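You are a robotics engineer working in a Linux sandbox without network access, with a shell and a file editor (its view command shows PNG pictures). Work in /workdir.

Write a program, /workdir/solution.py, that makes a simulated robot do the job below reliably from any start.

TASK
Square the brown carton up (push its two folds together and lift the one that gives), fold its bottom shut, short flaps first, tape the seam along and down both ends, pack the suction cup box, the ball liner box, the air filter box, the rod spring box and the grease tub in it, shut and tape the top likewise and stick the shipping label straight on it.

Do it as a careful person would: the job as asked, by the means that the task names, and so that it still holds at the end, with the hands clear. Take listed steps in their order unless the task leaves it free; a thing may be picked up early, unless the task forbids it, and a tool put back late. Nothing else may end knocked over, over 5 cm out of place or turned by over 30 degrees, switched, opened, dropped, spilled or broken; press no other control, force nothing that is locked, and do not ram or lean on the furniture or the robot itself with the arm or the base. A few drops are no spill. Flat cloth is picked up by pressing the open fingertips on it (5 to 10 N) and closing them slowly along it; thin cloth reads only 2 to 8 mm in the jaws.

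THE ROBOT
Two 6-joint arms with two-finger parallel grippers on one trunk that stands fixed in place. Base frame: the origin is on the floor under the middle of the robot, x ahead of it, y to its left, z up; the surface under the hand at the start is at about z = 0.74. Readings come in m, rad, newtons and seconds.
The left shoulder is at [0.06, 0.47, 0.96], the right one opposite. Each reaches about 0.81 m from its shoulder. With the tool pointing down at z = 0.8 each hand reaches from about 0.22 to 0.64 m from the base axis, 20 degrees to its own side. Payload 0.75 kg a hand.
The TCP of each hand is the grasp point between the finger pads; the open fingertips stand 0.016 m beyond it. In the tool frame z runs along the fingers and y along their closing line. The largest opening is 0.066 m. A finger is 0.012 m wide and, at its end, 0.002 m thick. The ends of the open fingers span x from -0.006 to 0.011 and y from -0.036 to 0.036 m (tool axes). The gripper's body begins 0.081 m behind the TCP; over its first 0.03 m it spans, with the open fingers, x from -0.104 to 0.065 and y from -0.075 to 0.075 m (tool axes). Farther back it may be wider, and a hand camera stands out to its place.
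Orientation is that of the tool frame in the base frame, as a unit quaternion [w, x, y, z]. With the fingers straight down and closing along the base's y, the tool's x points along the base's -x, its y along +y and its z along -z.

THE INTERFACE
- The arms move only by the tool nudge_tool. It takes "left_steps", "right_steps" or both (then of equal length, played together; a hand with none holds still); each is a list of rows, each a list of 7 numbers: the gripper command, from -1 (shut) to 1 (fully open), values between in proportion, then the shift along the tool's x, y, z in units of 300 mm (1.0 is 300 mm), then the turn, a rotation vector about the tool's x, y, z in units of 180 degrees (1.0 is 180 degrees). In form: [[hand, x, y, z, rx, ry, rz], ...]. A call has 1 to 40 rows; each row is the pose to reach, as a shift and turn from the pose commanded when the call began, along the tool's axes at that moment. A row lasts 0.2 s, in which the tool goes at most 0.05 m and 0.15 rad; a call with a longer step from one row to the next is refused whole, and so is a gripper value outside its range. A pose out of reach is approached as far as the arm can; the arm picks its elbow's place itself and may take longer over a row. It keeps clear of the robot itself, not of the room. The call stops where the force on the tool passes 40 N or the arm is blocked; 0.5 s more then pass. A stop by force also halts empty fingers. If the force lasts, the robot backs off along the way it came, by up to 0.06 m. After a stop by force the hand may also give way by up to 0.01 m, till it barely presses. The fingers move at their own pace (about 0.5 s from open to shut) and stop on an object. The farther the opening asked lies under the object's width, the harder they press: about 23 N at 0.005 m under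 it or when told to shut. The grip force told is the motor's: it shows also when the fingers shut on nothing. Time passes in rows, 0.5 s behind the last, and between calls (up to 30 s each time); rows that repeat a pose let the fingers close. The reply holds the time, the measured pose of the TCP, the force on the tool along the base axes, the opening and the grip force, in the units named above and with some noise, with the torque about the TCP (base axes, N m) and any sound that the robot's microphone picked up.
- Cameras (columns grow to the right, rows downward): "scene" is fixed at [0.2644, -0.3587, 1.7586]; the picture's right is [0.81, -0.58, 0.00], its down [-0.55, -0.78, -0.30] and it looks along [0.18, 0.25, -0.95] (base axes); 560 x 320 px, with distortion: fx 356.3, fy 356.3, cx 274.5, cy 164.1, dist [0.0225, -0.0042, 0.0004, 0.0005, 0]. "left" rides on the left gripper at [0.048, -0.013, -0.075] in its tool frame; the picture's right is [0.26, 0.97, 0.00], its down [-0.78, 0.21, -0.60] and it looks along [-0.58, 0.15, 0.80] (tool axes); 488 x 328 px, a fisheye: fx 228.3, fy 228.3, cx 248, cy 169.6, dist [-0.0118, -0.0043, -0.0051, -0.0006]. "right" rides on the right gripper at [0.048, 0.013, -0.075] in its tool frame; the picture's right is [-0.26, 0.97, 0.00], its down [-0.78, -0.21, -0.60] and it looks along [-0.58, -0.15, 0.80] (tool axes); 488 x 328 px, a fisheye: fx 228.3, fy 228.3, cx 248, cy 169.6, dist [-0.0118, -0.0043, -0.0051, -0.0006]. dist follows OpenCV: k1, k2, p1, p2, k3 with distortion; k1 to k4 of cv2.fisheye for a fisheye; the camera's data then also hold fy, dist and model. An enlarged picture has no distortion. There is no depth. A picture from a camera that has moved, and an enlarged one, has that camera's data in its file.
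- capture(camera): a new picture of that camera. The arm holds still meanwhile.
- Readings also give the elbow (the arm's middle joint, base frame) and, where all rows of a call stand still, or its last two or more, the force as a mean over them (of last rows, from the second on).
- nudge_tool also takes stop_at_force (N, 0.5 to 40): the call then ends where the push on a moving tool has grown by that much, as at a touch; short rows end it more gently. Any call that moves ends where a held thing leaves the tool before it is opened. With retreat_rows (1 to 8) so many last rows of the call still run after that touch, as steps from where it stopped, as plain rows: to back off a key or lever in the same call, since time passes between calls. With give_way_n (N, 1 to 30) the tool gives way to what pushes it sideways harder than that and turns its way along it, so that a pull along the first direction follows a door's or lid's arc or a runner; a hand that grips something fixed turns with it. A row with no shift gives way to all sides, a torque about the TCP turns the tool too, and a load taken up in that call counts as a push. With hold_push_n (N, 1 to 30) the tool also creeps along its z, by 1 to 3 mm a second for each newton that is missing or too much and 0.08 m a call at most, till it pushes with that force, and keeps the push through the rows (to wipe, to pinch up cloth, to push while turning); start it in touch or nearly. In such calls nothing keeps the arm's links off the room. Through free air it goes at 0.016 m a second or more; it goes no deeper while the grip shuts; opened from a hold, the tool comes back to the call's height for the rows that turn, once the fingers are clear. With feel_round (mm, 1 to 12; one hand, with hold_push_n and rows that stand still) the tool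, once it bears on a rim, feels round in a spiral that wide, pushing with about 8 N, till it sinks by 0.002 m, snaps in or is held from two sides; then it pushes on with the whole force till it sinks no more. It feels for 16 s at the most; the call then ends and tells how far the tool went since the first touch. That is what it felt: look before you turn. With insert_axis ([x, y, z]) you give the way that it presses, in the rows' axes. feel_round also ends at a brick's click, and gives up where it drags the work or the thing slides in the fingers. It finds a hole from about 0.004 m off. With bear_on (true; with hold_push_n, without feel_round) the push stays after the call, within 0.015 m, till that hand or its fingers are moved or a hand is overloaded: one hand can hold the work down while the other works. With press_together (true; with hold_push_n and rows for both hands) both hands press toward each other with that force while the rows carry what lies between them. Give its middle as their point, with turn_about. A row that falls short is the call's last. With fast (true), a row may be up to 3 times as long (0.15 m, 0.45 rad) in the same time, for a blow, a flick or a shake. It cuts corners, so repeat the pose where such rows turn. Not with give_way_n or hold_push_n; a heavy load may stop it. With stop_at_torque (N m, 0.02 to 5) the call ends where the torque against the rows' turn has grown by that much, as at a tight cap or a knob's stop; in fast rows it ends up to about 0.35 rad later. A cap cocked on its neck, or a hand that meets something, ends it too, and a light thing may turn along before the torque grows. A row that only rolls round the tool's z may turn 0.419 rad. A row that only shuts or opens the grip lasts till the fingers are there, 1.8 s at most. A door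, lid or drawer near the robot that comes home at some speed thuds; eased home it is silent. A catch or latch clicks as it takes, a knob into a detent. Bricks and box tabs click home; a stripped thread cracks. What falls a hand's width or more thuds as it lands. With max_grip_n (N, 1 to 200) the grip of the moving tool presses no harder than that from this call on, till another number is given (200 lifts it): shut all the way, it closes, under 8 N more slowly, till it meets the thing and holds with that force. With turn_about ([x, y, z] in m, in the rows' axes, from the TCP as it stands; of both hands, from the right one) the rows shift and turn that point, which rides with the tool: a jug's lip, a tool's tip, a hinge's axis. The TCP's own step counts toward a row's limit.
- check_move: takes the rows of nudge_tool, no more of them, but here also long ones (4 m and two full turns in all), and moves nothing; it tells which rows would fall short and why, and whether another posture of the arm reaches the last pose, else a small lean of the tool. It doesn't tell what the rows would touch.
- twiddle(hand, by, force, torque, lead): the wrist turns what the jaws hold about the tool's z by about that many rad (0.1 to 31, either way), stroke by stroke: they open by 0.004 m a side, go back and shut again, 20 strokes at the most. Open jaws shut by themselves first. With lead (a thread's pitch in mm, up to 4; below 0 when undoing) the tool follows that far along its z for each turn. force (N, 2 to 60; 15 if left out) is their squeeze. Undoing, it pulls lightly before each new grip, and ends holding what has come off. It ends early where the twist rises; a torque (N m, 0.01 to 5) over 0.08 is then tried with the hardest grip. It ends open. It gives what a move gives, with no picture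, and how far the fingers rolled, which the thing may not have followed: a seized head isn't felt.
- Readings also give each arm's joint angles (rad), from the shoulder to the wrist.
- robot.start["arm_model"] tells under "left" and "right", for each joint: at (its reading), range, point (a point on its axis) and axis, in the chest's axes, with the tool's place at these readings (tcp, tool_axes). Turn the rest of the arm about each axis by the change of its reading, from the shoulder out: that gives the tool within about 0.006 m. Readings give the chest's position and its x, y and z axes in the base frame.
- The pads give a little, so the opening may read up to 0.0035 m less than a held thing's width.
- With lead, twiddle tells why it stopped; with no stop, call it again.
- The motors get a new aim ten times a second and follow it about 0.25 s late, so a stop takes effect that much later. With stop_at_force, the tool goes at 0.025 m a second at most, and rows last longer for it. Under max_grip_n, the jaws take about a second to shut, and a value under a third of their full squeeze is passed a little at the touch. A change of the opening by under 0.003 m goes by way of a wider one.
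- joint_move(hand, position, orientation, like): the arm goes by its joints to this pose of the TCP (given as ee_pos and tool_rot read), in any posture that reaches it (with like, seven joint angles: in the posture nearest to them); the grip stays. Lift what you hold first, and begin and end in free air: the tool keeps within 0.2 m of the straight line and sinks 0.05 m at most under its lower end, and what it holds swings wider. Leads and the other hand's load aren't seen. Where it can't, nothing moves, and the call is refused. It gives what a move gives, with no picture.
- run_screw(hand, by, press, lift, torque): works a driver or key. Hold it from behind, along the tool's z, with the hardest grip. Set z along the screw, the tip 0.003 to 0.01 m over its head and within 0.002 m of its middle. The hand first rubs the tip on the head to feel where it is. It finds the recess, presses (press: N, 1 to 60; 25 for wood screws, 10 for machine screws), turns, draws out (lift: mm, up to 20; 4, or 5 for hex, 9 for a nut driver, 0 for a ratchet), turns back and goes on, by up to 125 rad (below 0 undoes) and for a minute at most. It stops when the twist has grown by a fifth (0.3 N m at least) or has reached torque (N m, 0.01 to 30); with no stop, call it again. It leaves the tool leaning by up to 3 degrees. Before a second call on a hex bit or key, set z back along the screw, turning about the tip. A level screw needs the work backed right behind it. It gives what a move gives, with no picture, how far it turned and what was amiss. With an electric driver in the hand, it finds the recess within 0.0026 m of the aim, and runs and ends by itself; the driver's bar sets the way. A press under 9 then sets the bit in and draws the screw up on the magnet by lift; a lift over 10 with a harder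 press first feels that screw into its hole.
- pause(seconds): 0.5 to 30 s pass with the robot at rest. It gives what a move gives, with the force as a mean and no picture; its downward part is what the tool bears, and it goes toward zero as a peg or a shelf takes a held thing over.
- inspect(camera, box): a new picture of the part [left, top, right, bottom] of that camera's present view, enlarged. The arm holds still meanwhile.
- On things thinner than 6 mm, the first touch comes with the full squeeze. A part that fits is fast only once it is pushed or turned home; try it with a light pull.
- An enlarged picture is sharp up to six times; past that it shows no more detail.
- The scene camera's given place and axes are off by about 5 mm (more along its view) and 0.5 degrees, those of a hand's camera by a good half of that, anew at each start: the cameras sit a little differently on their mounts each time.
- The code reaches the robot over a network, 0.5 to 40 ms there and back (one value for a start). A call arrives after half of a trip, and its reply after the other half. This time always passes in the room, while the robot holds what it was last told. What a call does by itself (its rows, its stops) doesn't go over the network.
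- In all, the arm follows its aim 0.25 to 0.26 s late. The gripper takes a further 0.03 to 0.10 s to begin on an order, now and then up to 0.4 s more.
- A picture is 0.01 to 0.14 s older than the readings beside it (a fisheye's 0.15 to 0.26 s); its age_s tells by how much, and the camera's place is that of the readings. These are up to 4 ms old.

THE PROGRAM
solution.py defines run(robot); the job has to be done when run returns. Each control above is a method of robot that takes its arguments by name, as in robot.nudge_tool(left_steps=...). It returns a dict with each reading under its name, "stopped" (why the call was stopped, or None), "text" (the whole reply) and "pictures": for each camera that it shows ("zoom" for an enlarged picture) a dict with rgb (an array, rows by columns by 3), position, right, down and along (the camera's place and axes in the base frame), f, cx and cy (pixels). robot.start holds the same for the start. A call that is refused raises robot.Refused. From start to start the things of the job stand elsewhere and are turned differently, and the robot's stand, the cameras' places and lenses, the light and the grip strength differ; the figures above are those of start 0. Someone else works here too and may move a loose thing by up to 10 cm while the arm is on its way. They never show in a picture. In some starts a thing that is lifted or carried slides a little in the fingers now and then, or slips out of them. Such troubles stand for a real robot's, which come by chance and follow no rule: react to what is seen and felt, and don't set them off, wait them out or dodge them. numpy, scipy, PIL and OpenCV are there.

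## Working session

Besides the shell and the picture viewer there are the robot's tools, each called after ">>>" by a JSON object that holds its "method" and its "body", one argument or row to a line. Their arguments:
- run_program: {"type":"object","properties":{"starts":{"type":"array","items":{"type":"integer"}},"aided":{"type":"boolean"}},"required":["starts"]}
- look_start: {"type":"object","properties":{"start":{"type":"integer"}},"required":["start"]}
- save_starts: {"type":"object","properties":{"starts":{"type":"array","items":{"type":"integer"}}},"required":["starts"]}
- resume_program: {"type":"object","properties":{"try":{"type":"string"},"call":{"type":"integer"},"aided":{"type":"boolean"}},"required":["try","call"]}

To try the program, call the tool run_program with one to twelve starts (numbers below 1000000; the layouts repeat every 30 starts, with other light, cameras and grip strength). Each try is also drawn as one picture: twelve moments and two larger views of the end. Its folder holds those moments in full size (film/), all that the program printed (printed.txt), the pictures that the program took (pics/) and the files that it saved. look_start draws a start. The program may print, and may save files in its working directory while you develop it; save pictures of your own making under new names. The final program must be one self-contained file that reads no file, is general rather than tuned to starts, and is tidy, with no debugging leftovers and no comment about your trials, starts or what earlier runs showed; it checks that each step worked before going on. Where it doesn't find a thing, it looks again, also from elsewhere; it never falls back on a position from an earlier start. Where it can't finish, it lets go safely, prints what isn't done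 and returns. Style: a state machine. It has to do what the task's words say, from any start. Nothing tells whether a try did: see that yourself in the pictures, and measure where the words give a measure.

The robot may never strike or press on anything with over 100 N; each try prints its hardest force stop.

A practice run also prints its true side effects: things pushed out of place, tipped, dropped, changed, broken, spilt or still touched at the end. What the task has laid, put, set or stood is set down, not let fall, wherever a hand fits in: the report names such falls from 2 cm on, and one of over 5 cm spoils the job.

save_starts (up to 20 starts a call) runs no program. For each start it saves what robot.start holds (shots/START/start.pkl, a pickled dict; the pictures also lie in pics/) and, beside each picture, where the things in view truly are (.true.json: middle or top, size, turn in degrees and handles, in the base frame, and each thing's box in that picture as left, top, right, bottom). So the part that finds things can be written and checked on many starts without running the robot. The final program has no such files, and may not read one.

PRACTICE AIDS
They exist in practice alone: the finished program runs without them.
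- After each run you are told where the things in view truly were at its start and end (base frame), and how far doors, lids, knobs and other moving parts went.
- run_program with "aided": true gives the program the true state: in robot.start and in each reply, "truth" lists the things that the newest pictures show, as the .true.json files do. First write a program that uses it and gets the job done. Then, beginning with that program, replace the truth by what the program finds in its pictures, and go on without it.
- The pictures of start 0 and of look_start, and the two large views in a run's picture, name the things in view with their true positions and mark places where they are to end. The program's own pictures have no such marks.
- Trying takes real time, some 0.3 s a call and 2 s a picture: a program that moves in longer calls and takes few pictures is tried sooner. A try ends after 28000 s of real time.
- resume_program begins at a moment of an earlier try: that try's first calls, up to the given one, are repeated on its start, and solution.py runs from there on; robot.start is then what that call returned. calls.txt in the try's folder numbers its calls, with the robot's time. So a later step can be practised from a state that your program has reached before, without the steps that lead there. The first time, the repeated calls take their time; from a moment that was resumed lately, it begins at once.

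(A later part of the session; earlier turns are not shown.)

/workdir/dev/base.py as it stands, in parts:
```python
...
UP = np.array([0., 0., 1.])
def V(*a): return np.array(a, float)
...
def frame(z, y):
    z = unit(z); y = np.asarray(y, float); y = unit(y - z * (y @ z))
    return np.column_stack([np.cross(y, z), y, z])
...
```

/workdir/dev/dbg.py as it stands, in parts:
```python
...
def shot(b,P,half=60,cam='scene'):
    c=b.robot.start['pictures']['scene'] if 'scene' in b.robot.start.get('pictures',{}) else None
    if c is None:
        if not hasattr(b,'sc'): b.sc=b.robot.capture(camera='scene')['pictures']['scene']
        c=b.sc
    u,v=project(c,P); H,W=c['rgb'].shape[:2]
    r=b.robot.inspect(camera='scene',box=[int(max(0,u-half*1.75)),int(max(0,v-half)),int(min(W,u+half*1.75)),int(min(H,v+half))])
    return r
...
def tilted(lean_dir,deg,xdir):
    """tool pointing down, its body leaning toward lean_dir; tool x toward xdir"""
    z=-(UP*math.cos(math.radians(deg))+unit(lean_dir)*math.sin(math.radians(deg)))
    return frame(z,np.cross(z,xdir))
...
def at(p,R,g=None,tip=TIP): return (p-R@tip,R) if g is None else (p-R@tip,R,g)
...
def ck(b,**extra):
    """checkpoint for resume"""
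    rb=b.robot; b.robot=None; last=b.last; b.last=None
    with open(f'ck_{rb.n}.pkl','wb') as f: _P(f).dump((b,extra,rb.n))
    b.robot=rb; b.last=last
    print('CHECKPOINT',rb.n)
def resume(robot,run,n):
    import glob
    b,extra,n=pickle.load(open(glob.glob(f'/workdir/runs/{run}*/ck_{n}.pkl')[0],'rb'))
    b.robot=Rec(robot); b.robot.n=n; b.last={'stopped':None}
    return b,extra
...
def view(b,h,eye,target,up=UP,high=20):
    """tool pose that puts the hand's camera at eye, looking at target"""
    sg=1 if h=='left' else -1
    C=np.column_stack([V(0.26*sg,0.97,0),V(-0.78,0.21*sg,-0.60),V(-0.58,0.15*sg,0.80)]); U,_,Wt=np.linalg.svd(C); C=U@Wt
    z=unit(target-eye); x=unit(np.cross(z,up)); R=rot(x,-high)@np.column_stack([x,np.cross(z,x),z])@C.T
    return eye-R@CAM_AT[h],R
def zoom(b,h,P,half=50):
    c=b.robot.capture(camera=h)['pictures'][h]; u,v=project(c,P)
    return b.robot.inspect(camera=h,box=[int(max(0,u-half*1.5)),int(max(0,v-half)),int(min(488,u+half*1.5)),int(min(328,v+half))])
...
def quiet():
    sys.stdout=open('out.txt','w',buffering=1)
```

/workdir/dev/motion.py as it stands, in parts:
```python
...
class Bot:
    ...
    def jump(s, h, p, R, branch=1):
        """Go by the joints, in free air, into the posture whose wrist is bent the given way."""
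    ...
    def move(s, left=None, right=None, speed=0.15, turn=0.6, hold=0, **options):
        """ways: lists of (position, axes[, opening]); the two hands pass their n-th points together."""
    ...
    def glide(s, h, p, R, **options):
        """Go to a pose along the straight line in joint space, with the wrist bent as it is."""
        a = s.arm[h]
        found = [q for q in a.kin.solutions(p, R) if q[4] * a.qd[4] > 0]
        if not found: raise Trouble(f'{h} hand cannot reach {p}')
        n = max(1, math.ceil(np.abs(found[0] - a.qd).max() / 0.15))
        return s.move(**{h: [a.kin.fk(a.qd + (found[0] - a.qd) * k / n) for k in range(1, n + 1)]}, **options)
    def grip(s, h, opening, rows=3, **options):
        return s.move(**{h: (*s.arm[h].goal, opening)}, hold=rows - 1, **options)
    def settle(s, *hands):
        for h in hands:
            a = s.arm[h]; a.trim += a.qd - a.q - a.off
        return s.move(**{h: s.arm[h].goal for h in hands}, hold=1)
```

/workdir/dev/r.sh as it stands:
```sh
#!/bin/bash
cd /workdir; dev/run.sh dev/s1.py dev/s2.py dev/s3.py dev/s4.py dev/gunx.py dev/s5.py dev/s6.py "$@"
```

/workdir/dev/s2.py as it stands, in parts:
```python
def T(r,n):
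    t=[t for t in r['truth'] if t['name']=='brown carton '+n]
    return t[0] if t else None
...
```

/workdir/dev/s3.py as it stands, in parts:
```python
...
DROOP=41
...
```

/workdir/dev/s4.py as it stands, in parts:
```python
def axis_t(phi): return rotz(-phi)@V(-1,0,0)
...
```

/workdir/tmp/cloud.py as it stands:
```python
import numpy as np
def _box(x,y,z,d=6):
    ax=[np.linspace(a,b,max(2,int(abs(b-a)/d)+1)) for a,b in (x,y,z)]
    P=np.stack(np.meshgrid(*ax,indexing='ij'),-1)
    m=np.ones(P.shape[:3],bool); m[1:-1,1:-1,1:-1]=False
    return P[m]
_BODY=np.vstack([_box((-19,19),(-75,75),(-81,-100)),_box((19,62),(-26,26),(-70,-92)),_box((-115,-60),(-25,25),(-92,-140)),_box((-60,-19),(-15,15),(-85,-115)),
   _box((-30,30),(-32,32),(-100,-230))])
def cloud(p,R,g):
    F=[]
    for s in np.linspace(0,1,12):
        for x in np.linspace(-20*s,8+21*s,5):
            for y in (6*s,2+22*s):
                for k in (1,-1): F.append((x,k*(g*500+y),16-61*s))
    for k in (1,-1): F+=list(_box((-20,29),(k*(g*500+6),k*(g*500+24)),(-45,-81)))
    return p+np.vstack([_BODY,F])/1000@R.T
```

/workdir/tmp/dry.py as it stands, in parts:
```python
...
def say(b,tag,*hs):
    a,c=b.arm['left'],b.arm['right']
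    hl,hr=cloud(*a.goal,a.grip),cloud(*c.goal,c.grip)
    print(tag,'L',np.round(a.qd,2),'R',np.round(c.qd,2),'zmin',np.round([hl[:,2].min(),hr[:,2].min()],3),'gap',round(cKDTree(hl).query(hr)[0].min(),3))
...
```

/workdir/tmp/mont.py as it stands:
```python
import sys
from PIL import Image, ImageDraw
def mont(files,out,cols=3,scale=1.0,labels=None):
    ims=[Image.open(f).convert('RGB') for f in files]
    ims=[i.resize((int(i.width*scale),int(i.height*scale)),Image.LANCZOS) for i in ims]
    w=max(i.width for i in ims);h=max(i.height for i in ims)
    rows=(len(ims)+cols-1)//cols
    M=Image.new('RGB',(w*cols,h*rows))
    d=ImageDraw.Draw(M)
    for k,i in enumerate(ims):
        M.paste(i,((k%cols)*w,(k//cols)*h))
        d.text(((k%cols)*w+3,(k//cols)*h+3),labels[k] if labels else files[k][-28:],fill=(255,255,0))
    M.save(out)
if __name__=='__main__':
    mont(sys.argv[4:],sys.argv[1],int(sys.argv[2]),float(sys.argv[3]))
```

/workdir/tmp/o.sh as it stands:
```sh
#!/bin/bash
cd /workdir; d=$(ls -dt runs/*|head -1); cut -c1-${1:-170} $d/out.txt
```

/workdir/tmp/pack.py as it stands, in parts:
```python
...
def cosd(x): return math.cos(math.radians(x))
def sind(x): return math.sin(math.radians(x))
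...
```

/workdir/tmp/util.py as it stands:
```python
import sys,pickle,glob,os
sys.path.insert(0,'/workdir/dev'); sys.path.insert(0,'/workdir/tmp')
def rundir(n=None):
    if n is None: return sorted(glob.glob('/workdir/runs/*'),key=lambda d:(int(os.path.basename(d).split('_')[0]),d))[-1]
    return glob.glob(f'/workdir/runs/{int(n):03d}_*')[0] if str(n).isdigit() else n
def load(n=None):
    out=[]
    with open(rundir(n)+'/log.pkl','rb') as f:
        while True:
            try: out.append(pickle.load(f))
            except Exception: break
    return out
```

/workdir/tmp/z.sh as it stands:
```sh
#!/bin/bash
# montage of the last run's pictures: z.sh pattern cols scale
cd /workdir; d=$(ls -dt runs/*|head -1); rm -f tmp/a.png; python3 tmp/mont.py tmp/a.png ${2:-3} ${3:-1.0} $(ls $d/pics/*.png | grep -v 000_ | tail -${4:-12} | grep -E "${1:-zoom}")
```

>>> {"method": "resume_program", "body": {
  "try": "057_start9",
  "call": 520,
  "aided": true
}}

```text
start 9: the program ran to its end; ended at 868 s after 60 calls; force stops 0; side effects: none; picture: runs/059_start9/film.png
truly, at the start (base frame, m): suction cup box middle [0.324, 0.103, 0.76], turned -176.0 degrees; brown carton inside top [0.365, -0.095, 0.823], turned -90.0 degrees; ball liner box middle [0.295, 0.19, 0.755], turned -90.0 degrees; air filter box middle [0.44, 0.096, 0.76], turned 127.0 degrees; rod spring box middle [0.471, 0.218, 0.754], turned 67.0 degrees; grease tub middle [0.386, 0.185, 0.759], turned -86.0 degrees; shipping label middle [0.59, 0.14, 0.815], turned -90.0 degrees; brown carton front bottom flap middle [0.319, -0.095, 0.742], turned to 0.0 degrees (shut 90.0, open 0.0); brown carton left bottom flap middle [0.323, -0.06, 0.748], turned to 0.0 degrees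 (shut 90.0, open 0.0); brown carton back bottom flap middle [0.319, -0.255, 0.751], turned to 0.0 degrees (shut 90.0, open 0.0); brown carton left wall middle [0.41, -0.06, 0.748], turned to 2.0 degrees (shut 90.0, open 0.0); brown carton back wall middle [0.41, -0.255, 0.751], turned to 178.0 degrees (shut 90.0, open 0.0); brown carton left top flap middle [0.497, -0.06, 0.748], turned to 0.0 degrees (shut 90.0, open 0.0); brown carton front top flap middle [0.501, -0.095, 0.742], turned to 0.0 degrees (shut 90.0, open 0.0); brown carton back top flap middle [0.501, -0.255, 0.751], turned to 0.0 degrees (shut 90.0, open 0.0); folded teal t-shirt middle [0.386, 0.41, 0.791], turned -90.0 degrees
truly, at the end (base frame, m): brown carton middle [0.422, -0.025, 0.792], turned -76.0 degrees; air filter box middle [0.281, 0.111, 0.76], turned -30.0 degrees; shipping label middle [0.59, 0.14, 0.815], turned -90.0 degrees; folded teal t-shirt middle [0.386, 0.41, 0.791], turned -90.0 degrees; folded teal t-shirt middle [0.387, 0.405, 0.771], turned -89.0 degrees; folded teal t-shirt middle [0.385, 0.412, 0.75], turned -91.0 degrees; brown carton left wall middle [0.313, 0.071, 0.792], turned to 91.9 degrees (shut 90.0, open 0.0); brown carton left top flap middle [0.322, 0.032, 0.839], turned to 89.8 degrees (shut 90.0, open 0.0); red tape gun middle [0.431, -0.499, 0.769], turned 20.0 degrees; brown carton right top flap middle [0.361, -0.116, 0.839], turned to 89.8 degrees (shut 90.0, open 0.0); brown carton right wall middle [0.37, -0.155, 0.792], turned to 91.9 degrees (shut 90.0, open 0.0); brown carton front top flap middle [0.382, -0.035, 0.843], turned to 90.0 degrees (shut 90.0, open 0.0); brown carton back top flap middle [0.301, -0.049, 0.844], turned to 88.8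 degrees (shut 90.0, open 0.0); label feeder middle [0.616, 0.14, 0.777], turned -90.0 degrees; brown carton back wall middle [0.261, -0.059, 0.793], turned to 88.1 degrees (shut 90.0, open 0.0); grey cloth tray middle [0.645, 0.42, 0.752], turned -90.0 degrees
truly, parts that move: brown carton front bottom flap turns from 90 (shut) to 0 (open) degrees: 0 at the start, 0 to 90 on the way, 90 at the end; brown carton left bottom flap turns from 90 (shut) to 0 (open) degrees: 0 at the start, 0 to 0 on the way, 0 at the end; brown carton back bottom flap turns from 90 (shut) to 0 (open) degrees: 0 at the start, 0 to 90 on the way, 90 at the end; brown carton left wall turns from 90 (shut) to 0 (open) degrees: 2 at the start, 2 to 92 on the way, 91.9 at the end; brown carton back wall turns from 90 (shut) to 0 (open) degrees: 178 at the start, 88 to 178 on the way, 88.1 at the end; brown carton left top flap turns from 90 (shut) to 0 (open) degrees: 0 at the start, 0 to 94.3 on the way, 89.8 at the end; brown carton front top flap turns from 90 (shut) to 0 (open) degrees: 0 at the start, -17.5 to 90.3 on the way, 90 at the end; brown carton back top flap turns from 90 (shut) to 0 (open) degrees: 0 at the start, -5 to 90.3 on the way, 88.8 at the end
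```

```bash
cd /workdir; tmp/o.sh 190 | grep -vE "^ *$|^#"; tmp/z.sh "png" 5 0.55 20
```

```text
    c [0.462, -0.031, 0.792] y-33.0 t90; c back bottom flap 90; c back top flap 88; c back wall 88; c front bottom flap 90; c front top flap 90; c left top flap 90; c left wall 92; c right t
   inside [0.418, -0.099, 0.748] -33.0
     roller [-171.    0.   61.] T [0.12 0.11 0.04] carton [0.417, -0.099, 0.748] -33.0 gun in tool [ 0.041 -0.016  0.043] -26.0 91 []
     roller [-157.    3.  -57.] T [ 0.05  0.18 -0.02] carton [0.417, -0.099, 0.748] -33.0 gun in tool [ 0.041 -0.017  0.042] -26.0 91 []
     roller [-119.   -2.  -60.] T [-0.25 -0.4  -0.06] carton [0.416, -0.098, 0.748] -33.0 gun in tool [ 0.041 -0.018  0.042] -30.0 91 []
     roller [-114.   -3.   -6.] T [-0.24 -0.51 -0.05] carton [0.415, -0.098, 0.748] -33.0 gun in tool [ 0.041 -0.019  0.042] -32.0 91 ['heard: rip']
     roller [-110.   -2.    6.] T [-0.09 -0.22  0.03] carton [0.414, -0.098, 0.748] -33.0 gun in tool [ 0.041 -0.018  0.043] -29.0 91 ['heard: rip']
     roller [-43.   4.  11.] T [-0.12  0.1   0.04] carton [0.414, -0.098, 0.748] -33.0 gun in tool [ 0.042 -0.018  0.043] -24.0 92 ['heard: rip, rip']
     roller [114.   2.   7.] T [-0.15 -0.01  0.1 ] carton [0.413, -0.097, 0.748] -33.0 gun in tool [ 0.044 -0.019  0.042] -31.0 92 ['heard: rip, rip, rip']
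     roller [159.  -1.  -7.] T [ 0.23  0.43 -0.02] carton [0.413, -0.097, 0.748] -33.0 gun in tool [ 0.044 -0.018  0.043] -32.0 91 []
     roller [137.  -0. -11.] T [ 0.28  0.59 -0.27] carton [0.414, -0.098, 0.748] -33.0 gun in tool [ 0.045 -0.016  0.043] -30.0 91 ['heard: rip']
     roller [136.   1. -20.] T [-0.29  1.45  0.33] carton [0.415, -0.099, 0.748] -32.0 gun in tool [ 0.044 -0.016  0.043] -30.0 92 ['heard: rip']
     roller [166.  -1.  84.] T [ 0.24  0.14 -0.07] carton [0.415, -0.099, 0.748] -32.0 gun in tool [ 0.045 -0.016  0.042] -32.0 90 ['heard: snap']
     roller [-137.    1.  182.] T [ 0.1  -0.01 -0.01] carton [0.415, -0.099, 0.748] -32.0 gun in tool [ 0.043 -0.015  0.043] -26.0 91 []
    c [0.422, -0.025, 0.792] y-76.0 t90; c back top flap 89; c front top flap 90; c left top flap 90; c left wall 92; c right top flap 90; c right wall 92
   no inside
CHECKPOINT 580
[array([ 0.87,  0.73,  1.75, -1.86,  0.8 , -2.27]), array([ 0.87,  0.73,  1.75,  1.28, -0.8 ,  0.87])]
```

View /workdir/tmp/a.png

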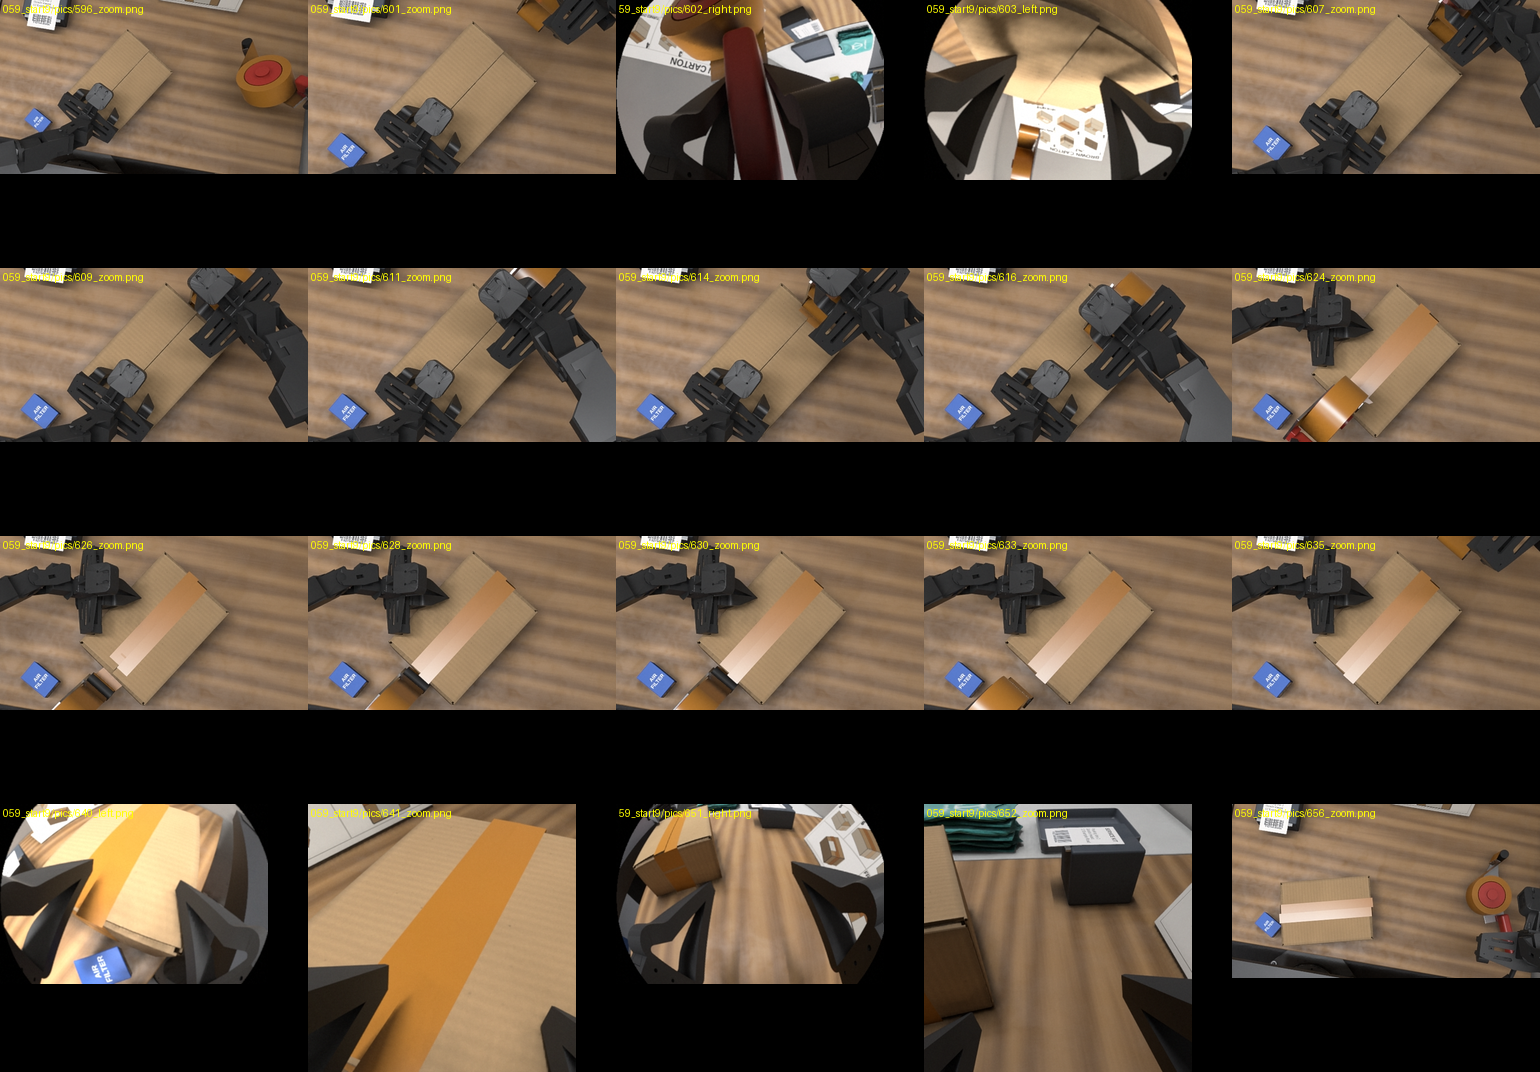

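```bash
cd /workdir; grep -E "^#.* (near|on|past) " runs/059_start9/out.txt | cut -c1-200; python3 - <<'EOF'
import sys; sys.path[:0]=['tmp','dev']
from util import load
import numpy as np
L=load(59)
for i,(n,k,r) in enumerate(L):
    if n=='nudge_tool' and abs(r['right_torque'][1])>1.2: print(r['text'][:1500])
EOF
python3 tmp/mont.py tmp/a.png 2 1.4 shots/9/pics/000_scene.png shots/0/pics/000_scene.png shots/9/pics/000_right.png shots/9/pics/000_left.png
```

```text
#534 on r p [ 0.51  -0.157  0.991] err [ 14.  -14.6  -2.3] [-0.9 -0.6 -1.4] F [11.  2. -5.] w 0.0218 
#550 past r p [0.125 0.094 0.91 ] err [-0.5  0.7  1.6] [ 1.   1.4 -0.3] F [ 2. -3. -2.] w 0.0217 
#552 on r p [0.139 0.074 0.906] err [-25.5   5.9  -2.4] [1.  1.2 2.5] F [-8. 12. -6.] w 0.0221 
#554 near r p [0.141 0.075 0.897] err [-23.7   6.9  43.9] [1.7 0.9 2.2] F [-4. -7.  6.] w 0.0221 
clock: 820.4
left_ee_pos: [0.4488, -0.0552, 0.8588]
left_tool_rot: [0.369, 0.591, 0.653, -0.298]
left_force: [-0.7, 0.9, 14.0]
left_torque: [-0.12, 0.07, 0.02]
left_grip_width: 0.0
left_grasp_force: 21.7
left_joint angles: [0.782, 0.798, 0.0, 1.328, 1.344, 0.529, -1.751]
left_elbow: [0.2421, 0.2889, 1.127]
right_ee_pos: [0.1351, 0.0791, 0.8978]
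right_tool_rot: [-0.541, 0.546, -0.514, 0.382]
right_force: [-4.3, -7.4, 6.3]
right_torque: [-0.29, 1.45, 0.33]
right_grip_width: 0.0221
right_grasp_force: 27.8
right_joint angles: [1.801, 0.929, 0.0, 1.243, -1.45, 1.524, 0.74]
right_elbow: [-0.0029, -0.2011, 1.092]
right hand out of reach, approached as far as the arm can: row 11 (row 11: the arm would meet the robot's body; short by 0.004 m and 0.0 rad)
right joints allow a turn about the tool's z of: [2.269, -0.175]
chest position: [-0.0002, 0.0, 0.9601]
chest axes: [[1.0, 0.0, 0.0002], [0.0, 1.0, -0.0001], [-0.0002, 0.0001, 1.0]]
heard: rip
```

View /workdir/tmp/a.png

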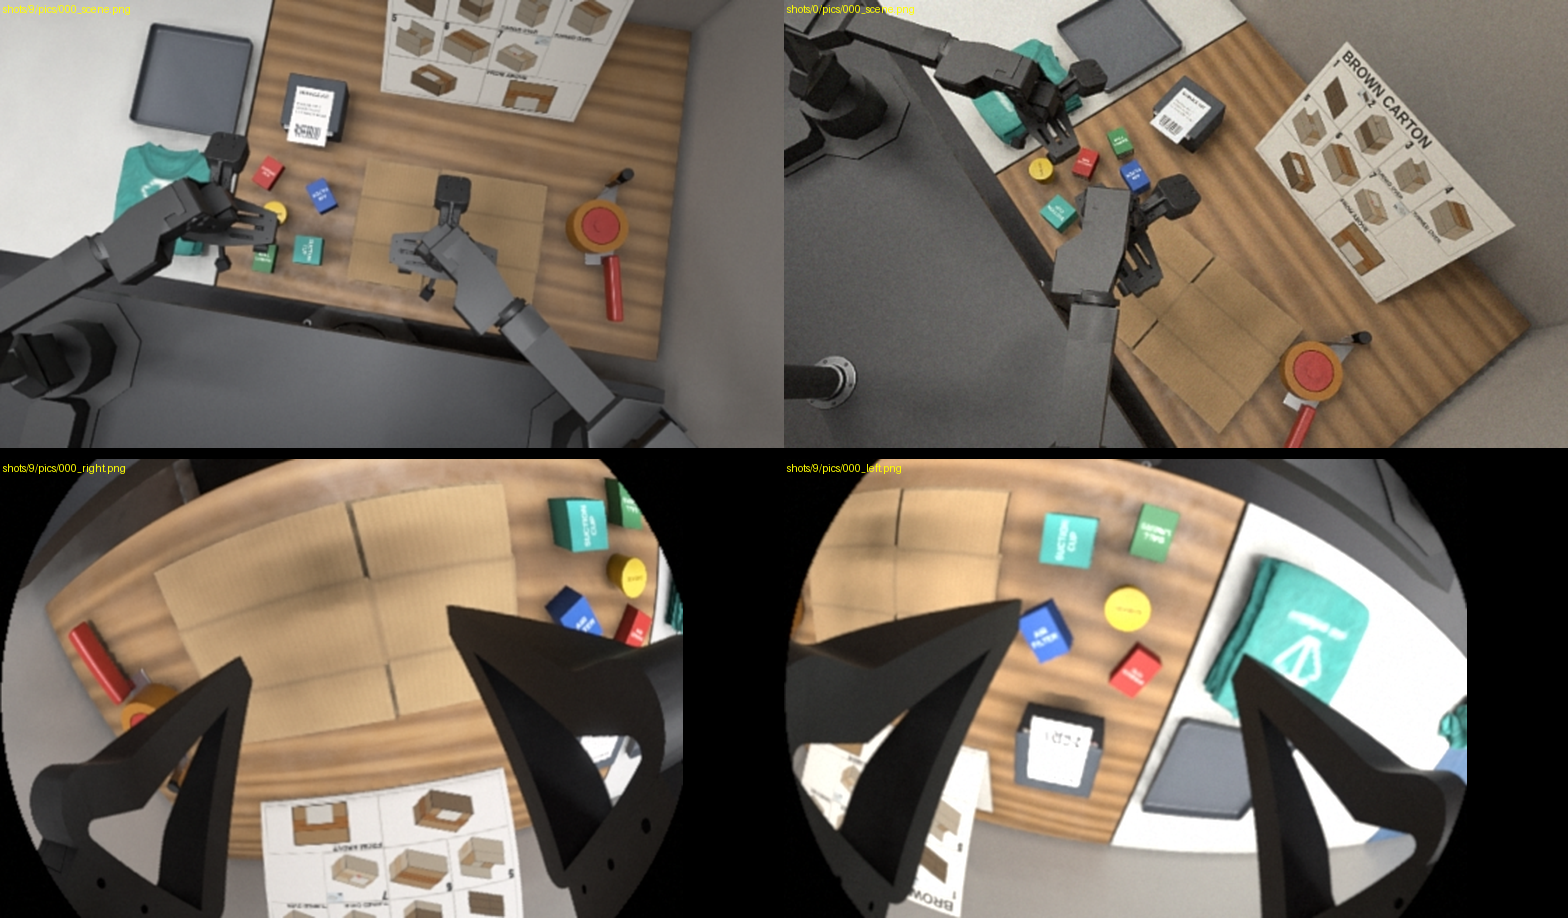

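```bash
cd /workdir
cat > dev/e20.py <<'EOF'
def run(robot):
    quiet(); b,x=resume(robot,'059',580)
    a=b.arm['right']; p0,R0=a.cmd
    for X,Y in ((0.10,-0.15),(0.16,-0.15),(0.19,-0.15),(0.22,-0.15),(0.0,0.0)):
        rows=[[1,*(R0.T@(V(X,Y,z)-p0)/0.3).tolist(),0,0,0] for z in np.r_[1.0,np.arange(0.90,0.76,-0.01)]]
        print(X,Y,b.robot.check_move(right_steps=rows)['text'][:230].replace('\n',' '))
    P=V(0.533,0.14,0.815); d=V(1,0,0)
    def hold(P,d,pitch,g): return at(P,frame(d*cosd(pitch)-UP*sind(pitch),-UP),g)
    def lk(P=P,h=45):
        r=shot(b,P,h); print('   ',[t for t in r['truth'] if 'shipping' in t['name']])
        zoom(b,'right',P,50)
    b.jump('right',*view(b,'right',V(0.50,-0.17,0.97),V(0.5,0.1,0.85)))
    p,R,g=hold(P-d*0.05+UP*0.01,d,25,0.03); b.jump('left',p+UP*0.15,R,-1); b.move(left=(p,R,g)); b.settle('left')
    b.move(left=hold(P+d*0.012,d,25,0.03),speed=0.04); b.settle('left'); say(b,'at','left'); lk(); b.robot.capture(camera='left')
    b.grip('left',0,4); say(b,'grip','left'); lk()
    ck(b)
    b.move(left=hold(P-d*0.04+UP*0.01,d,25,0),speed=0.03,hold=1); say(b,'pull','left'); lk()
    b.move(left=hold(P-d*0.11+UP*0.03,d,25,0),speed=0.04,hold=1); say(b,'pull','left'); lk(P-d*0.05)
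    b.move(left=hold(P-d*0.11+UP*0.15,d,25,0),speed=0.08,hold=1); say(b,'up','left'); lk(P-d*0.05+UP*0.1); b.robot.capture(camera='left')
    ck(b)
EOF
dev/r.sh dev/e20.py; python3 tmp/dry.py 2>&1| cut -c1-150 | tail -9
```

```text
built
    []
grip L [ 0.84  0.75  1.72  1.28 -0.79  0.85] R [0.37 0.76 1.55 1.73 1.22 0.57] zmin [0.788 0.806] gap 0.17
    []
pull L [ 0.94  0.66  1.87  1.31 -0.86  0.91] R [0.37 0.76 1.55 1.73 1.22 0.57] zmin [0.798 0.806] gap 0.174
    []
pull L [ 1.1   0.53  2.04  1.42 -0.95  0.94] R [0.37 0.76 1.55 1.73 1.22 0.57] zmin [0.818 0.806] gap 0.2
    []
up L [ 1.1   0.24  1.99  1.68 -0.95  0.51] R [0.37 0.76 1.55 1.73 1.22 0.57] zmin [0.938 0.806] gap 0.224
    []
```

>>> {"method": "resume_program", "body": {
  "try": "059_start9",
  "call": 580,
  "aided": true
}}

```text
start 9: the program ran to its end; ended at 891 s after 34 calls; force stops 0; side effects: kit label is still touched; picture: runs/060_start9/film.png
truly, at the start (base frame, m): suction cup box middle [0.324, 0.103, 0.76], turned -176.0 degrees; brown carton inside top [0.365, -0.095, 0.823], turned -90.0 degrees; ball liner box middle [0.295, 0.19, 0.755], turned -90.0 degrees; air filter box middle [0.44, 0.096, 0.76], turned 127.0 degrees; rod spring box middle [0.471, 0.218, 0.754], turned 67.0 degrees; grease tub middle [0.386, 0.185, 0.759], turned -86.0 degrees; shipping label middle [0.59, 0.14, 0.815], turned -90.0 degrees; brown carton front bottom flap middle [0.319, -0.095, 0.742], turned to 0.0 degrees (shut 90.0, open 0.0); brown carton left bottom flap middle [0.323, -0.06, 0.748], turned to 0.0 degrees (shut 90.0, open 0.0); brown carton back bottom flap middle [0.319, -0.255, 0.751], turned to 0.0 degrees (shut 90.0, open 0.0); brown carton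 left wall middle [0.41, -0.06, 0.748], turned to 2.0 degrees (shut 90.0, open 0.0); brown carton back wall middle [0.41, -0.255, 0.751], turned to 178.0 degrees (shut 90.0, open 0.0); brown carton left top flap middle [0.497, -0.06, 0.748], turned to 0.0 degrees (shut 90.0, open 0.0); brown carton front top flap middle [0.501, -0.095, 0.742], turned to 0.0 degrees (shut 90.0, open 0.0); brown carton back top flap middle [0.501, -0.255, 0.751], turned to 0.0 degrees (shut 90.0, open 0.0); folded teal t-shirt middle [0.386, 0.41, 0.791], turned -90.0 degrees
truly, at the end (base frame, m): brown carton middle [0.422, -0.025, 0.792], turned -76.0 degrees; air filter box middle [0.281, 0.111, 0.76], turned -30.0 degrees; shipping label middle [0.459, 0.137, 0.935], turned -89.0 degrees; brown carton front top flap middle [0.382, -0.035, 0.843], turned to 90.0 degrees (shut 90.0, open 0.0); brown carton right top flap middle [0.361, -0.116, 0.839], turned to 89.8 degrees (shut 90.0, open 0.0); brown carton right wall middle [0.37, -0.155, 0.792], turned to 91.9 degrees (shut 90.0, open 0.0); brown carton left top flap middle [0.322, 0.032, 0.839], turned to 89.8 degrees (shut 90.0, open 0.0); brown carton left wall middle [0.313, 0.071, 0.792], turned to 91.9 degrees (shut 90.0, open 0.0); brown carton back top flap middle [0.301, -0.049, 0.844], turned to 88.8 degrees (shut 90.0, open 0.0); brown carton back wall middle [0.261, -0.059, 0.793], turned to 88.1 degrees (shut 90.0, open 0.0); label feeder middle [0.616, 0.14, 0.777], turned -90.0 degrees; carton leaflet middle [0.789, -0.195, 0.873], turned -90.0 degrees; folded teal t-shirt middle [0.386, 0.41, 0.791], turned -90.0 degrees; folded teal t-shirt middle [0.387, 0.405, 0.771], turned -89.0 degrees; folded teal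 t-shirt middle [0.385, 0.412, 0.75], turned -91.0 degrees; red tape gun middle [0.431, -0.499, 0.769], turned 20.0 degrees
truly, parts that move: brown carton front bottom flap turns from 90 (shut) to 0 (open) degrees: 0 at the start, 0 to 0 on the way, 0 at the end; brown carton left bottom flap turns from 90 (shut) to 0 (open) degrees: 0 at the start, 0 to 0 on the way, 0 at the end; brown carton back bottom flap turns from 90 (shut) to 0 (open) degrees: 0 at the start, 0 to 0 on the way, 0 at the end; brown carton left wall turns from 90 (shut) to 0 (open) degrees: 2 at the start, 2 to 92 on the way, 91.9 at the end; brown carton back wall turns from 90 (shut) to 0 (open) degrees: 178 at the start, 88 to 178 on the way, 88.1 at the end; brown carton left top flap turns from 90 (shut) to 0 (open) degrees: 0 at the start, 0 to 90 on the way, 89.8 at the end; brown carton front top flap turns from 90 (shut) to 0 (open) degrees: 0 at the start, 0 to 90.3 on the way, 90 at the end; brown carton back top flap turns from 90 (shut) to 0 (open) degrees: 0 at the start, 0 to 89.3 on the way, 88.8 at the end
```

```bash
cd /workdir; tmp/o.sh 250 | grep -vE "^ *$"; tmp/z.sh "zoom|left" 4 0.7 17
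```

```text
0.1 -0.15 right hand would fall short: row 7, 8, 9, 10, 11, 12, 13, 14, 15, 16 (row 7: the arm would meet the robot's body; short by 0.004 m and 0.0 rad; no clear posture reaches the last pose from here)
0.16 -0.15 right hand would fall short: row 7, 8, 9, 10, 11, 12, 13, 14, 15, 16 (row 7: the arm would meet the robot's body; short by 0.004 m and 0.0 rad; no clear posture reaches the last pose from here)
0.19 -0.15 right hand would fall short: row 10, 11, 12, 13, 14, 15, 16 (row 10: the arm would meet the robot's body; short by 0.011 m and 0.0 rad; no clear posture reaches the last pose from here; it does with the tool turned by [0.0, 0.524,
0.22 -0.15 right hand would fall short: row 16 (row 16: the arm would meet the robot's body; short by 0.009 m and 0.0 rad; no clear posture reaches the last pose from here; it does with the tool turned by [0.0, 0.262, 0.0] rad about the base
0.0 0.0 right hand would fall short: row 7, 8, 9, 10, 11, 12, 13, 14, 15, 16 (row 7: the arm would meet the robot's body; short by 0.004 m and 0.0 rad; no clear posture reaches the last pose from here)
#593 at l p [0.531 0.144 0.822] err [ 0.7 -0.4  0.5] [-0.  -0.1 -0.2] F [-3.  3.  1.] w 0.0297 
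    [{'name': 'shipping label', 'centre': [0.59, 0.14, 0.815], 'size': [0.076, 0.114, 0.0], 'yaw': -90.0, 'tilt': 0, 'foot_top_z': [0.814, 0.816]}]
#598 grip l p [0.533 0.143 0.831] err [ 3.  -1.4  9.2] [-0.3 -0.8  0.4] F [-8.  7.  8.] w 0.0001 
    [{'name': 'shipping label', 'centre': [0.592, 0.14, 0.823], 'size': [0.076, 0.114, 0.0], 'yaw': -89.0, 'tilt': 0, 'foot_top_z': [0.815, 0.831]}]
CHECKPOINT 601
#602 pull l p [0.481 0.143 0.831] err [ 2.5 -0.5 -0.4] [0.4 0.2 0.3] F [ 6. -6. -3.] w 0.0001 
    [{'name': 'shipping label', 'centre': [0.541, 0.141, 0.823], 'size': [0.076, 0.114, 0.0], 'yaw': -89.0, 'tilt': 2, 'foot_top_z': [0.813, 0.832]}]
#606 pull l p [0.41  0.143 0.849] err [ 1.2 -1.3 -3. ] [0.3 0.5 0.2] F [ 4. -4. -4.] w 0.0001 
    [{'name': 'shipping label', 'centre': [0.461, 0.14, 0.816], 'size': [0.076, 0.114, 0.0], 'yaw': -89.0, 'tilt': 39, 'foot_top_z': [0.782, 0.85]}]
#610 up l p [0.41  0.142 0.97 ] err [ 1.  -2.2 -2.2] [-0.2  0.2 -0.3] F [ 1.  0. -3.] w 0.0001 
    [{'name': 'shipping label', 'centre': [0.459, 0.137, 0.935], 'size': [0.076, 0.114, 0.0], 'yaw': -89.0, 'tilt': 39, 'foot_top_z': [0.902, 0.968]}]
CHECKPOINT 614
```

View /workdir/tmp/a.png

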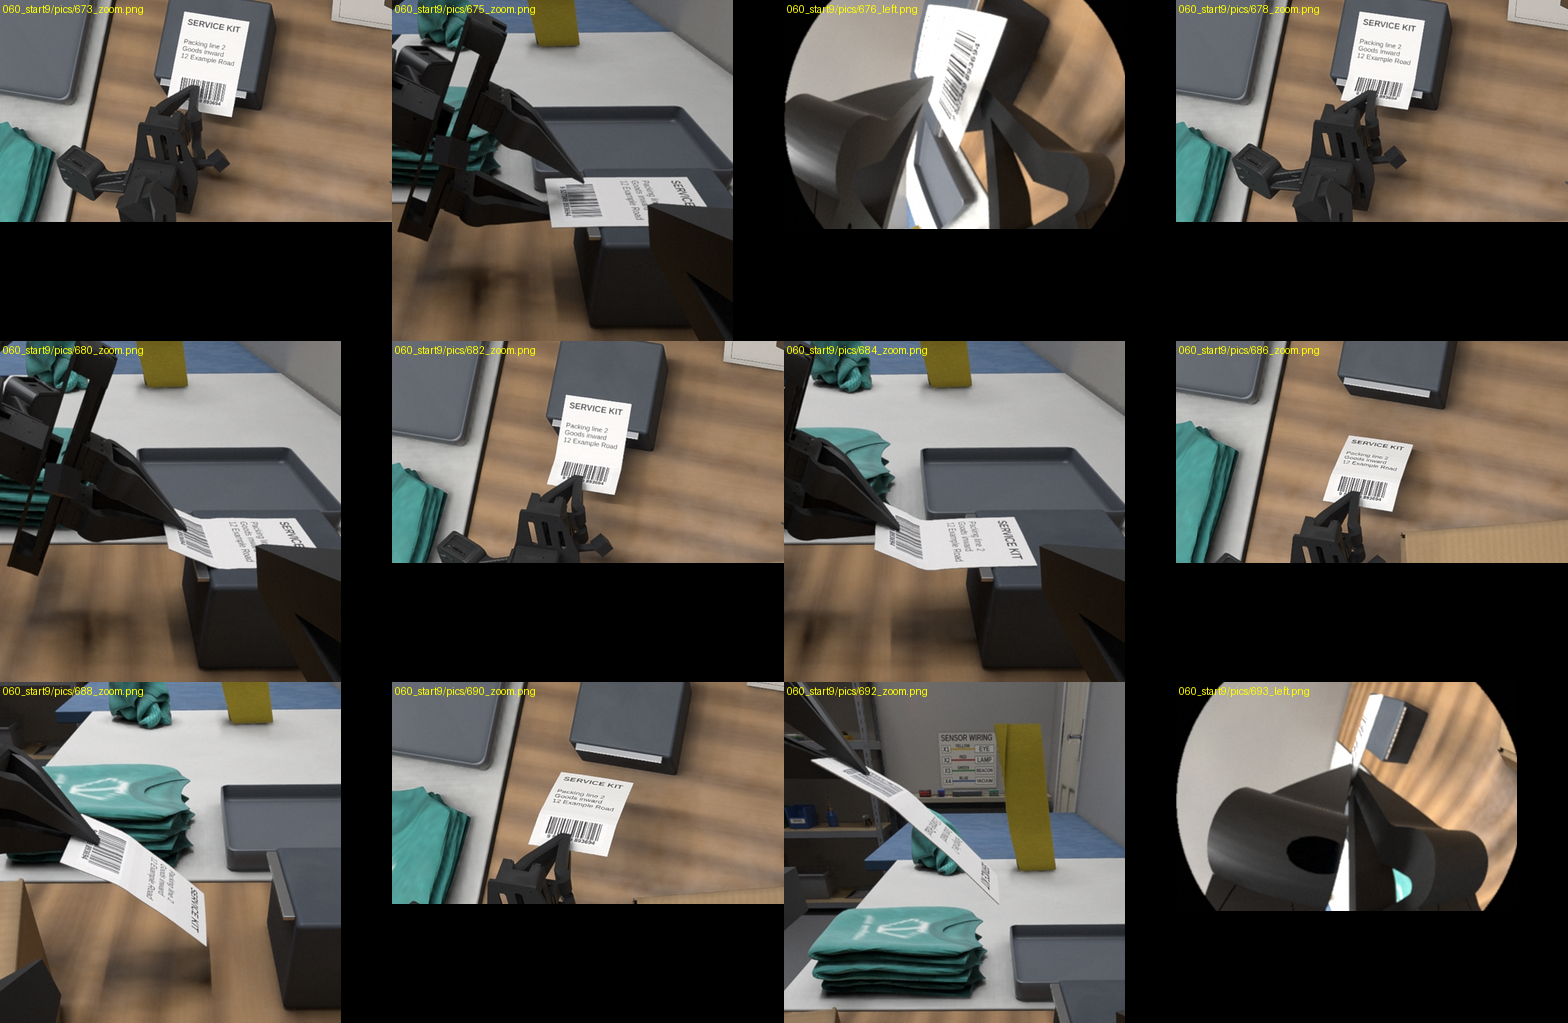

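```bash
cd /workdir
cat > dev/e21.py <<'EOF'
def run(robot):
    quiet(); b,x=resume(robot,'060',614)
    c,t=V(0.343,-0.045,0),axis_t(76); m=np.cross(t,UP); zc=0.846
    S=c+m*0.038+UP*zc
    def hold(al,z,g,pitch=27): return at(S+t*al+UP*z,frame(-t*cosd(pitch)-UP*sind(pitch),-UP),g)
    def lk(tag,side=False):
        r=shot(b,S,45); k=[k for k in r['truth'] if 'shipping' in k['name']]
        print('   ',tag,[(np.round([(V(*k['centre'])-c)@t*1000,(V(*k['centre'])-c)@m*1000]),k['centre'][2],k['yaw'],k['tilt'],k['foot_top_z']) for k in k],[l for l in b.last['text'].split('\n') if 'heard' in l])
        if side: zoom(b,'right',S,50)
    b.jump('right',V(0.35,-0.35,1.05),tilted(V(-1,0,0),0,V(-1,0,0)))
    b.jump('right',*view(b,'right',S+V(0.0,-0.2,0.16),S))
    b.glide('left',*hold(0.024,0.11,0)[:2]); b.move(left=hold(0.024,0.075,0)); b.settle('left'); say(b,'over','left'); lk('over',True)
    b.move(left=[hold(0.026,0.058,0),hold(0.037,0.035,0)],speed=0.03,hold=1); lk('touch',True)
    b.move(left=[hold(0.043,0.013,0)],speed=0.03,hold=1); say(b,'laid','left'); lk('laid',True)
    ck(b)
    R=tilted(-t,15,-t)
    def tips(al,z): return at(S+t*al+UP*z,R,0.04)
    b.jump('right',*tips(-0.04,0.08)[:2]); b.move(right=tips(-0.04,0.02)); b.move(right=tips(-0.04,-0.008),speed=0.03,hold=1); say(b,'press','right')
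    b.move(right=tips(0.0,-0.008),speed=0.03,hold=1); say(b,'wipe','right'); lk('wiped')
    b.move(left=hold(0.043,0.015,0.008),hold=2); b.move(left=hold(0.075,0.025,0.008),speed=0.03,hold=1); lk('let go')
    b.move(left=hold(0.13,0.10,0.008)); lk('away')
    b.move(right=tips(0.05,-0.008),speed=0.03,hold=1); say(b,'wipe','right'); b.move(right=tips(0.05,0.08))
    b.jump('right',*view(b,'right',S+V(0.0,-0.2,0.12),S)); lk('end',True)
EOF
dev/r.sh dev/e21.py; python3 tmp/dry.py 2>&1| cut -c1-150 | grep -v "^  " | tail -9
```

```text
built
over L [ 0.83  0.4   1.87 -1.21 -0.47  2.5 ] R [0.3  0.27 2.15 1.53 1.09 0.53] zmin [0.898 0.857] gap 0.156
laid L [ 0.8   0.51  1.96 -0.94 -0.58  2.17] R [0.3  0.27 2.15 1.53 1.09 0.53] zmin [0.836 0.857] gap 0.187
press L [ 0.8   0.51  1.96 -0.94 -0.58  2.17] R [ 0.79  0.59  1.43  0.27  1.   -1.16] zmin [0.836 0.837] gap 0.049
wipe L [ 0.8   0.51  1.96 -0.94 -0.58  2.17] R [ 0.86  0.66  1.3   0.25  1.04 -1.07] zmin [0.836 0.837] gap 0.009
wipe L [ 0.66  0.12  2.21 -1.29 -0.61  2.47] R [ 0.93  0.77  1.1   0.22  1.12 -0.96] zmin [0.923 0.837] gap 0.008
```

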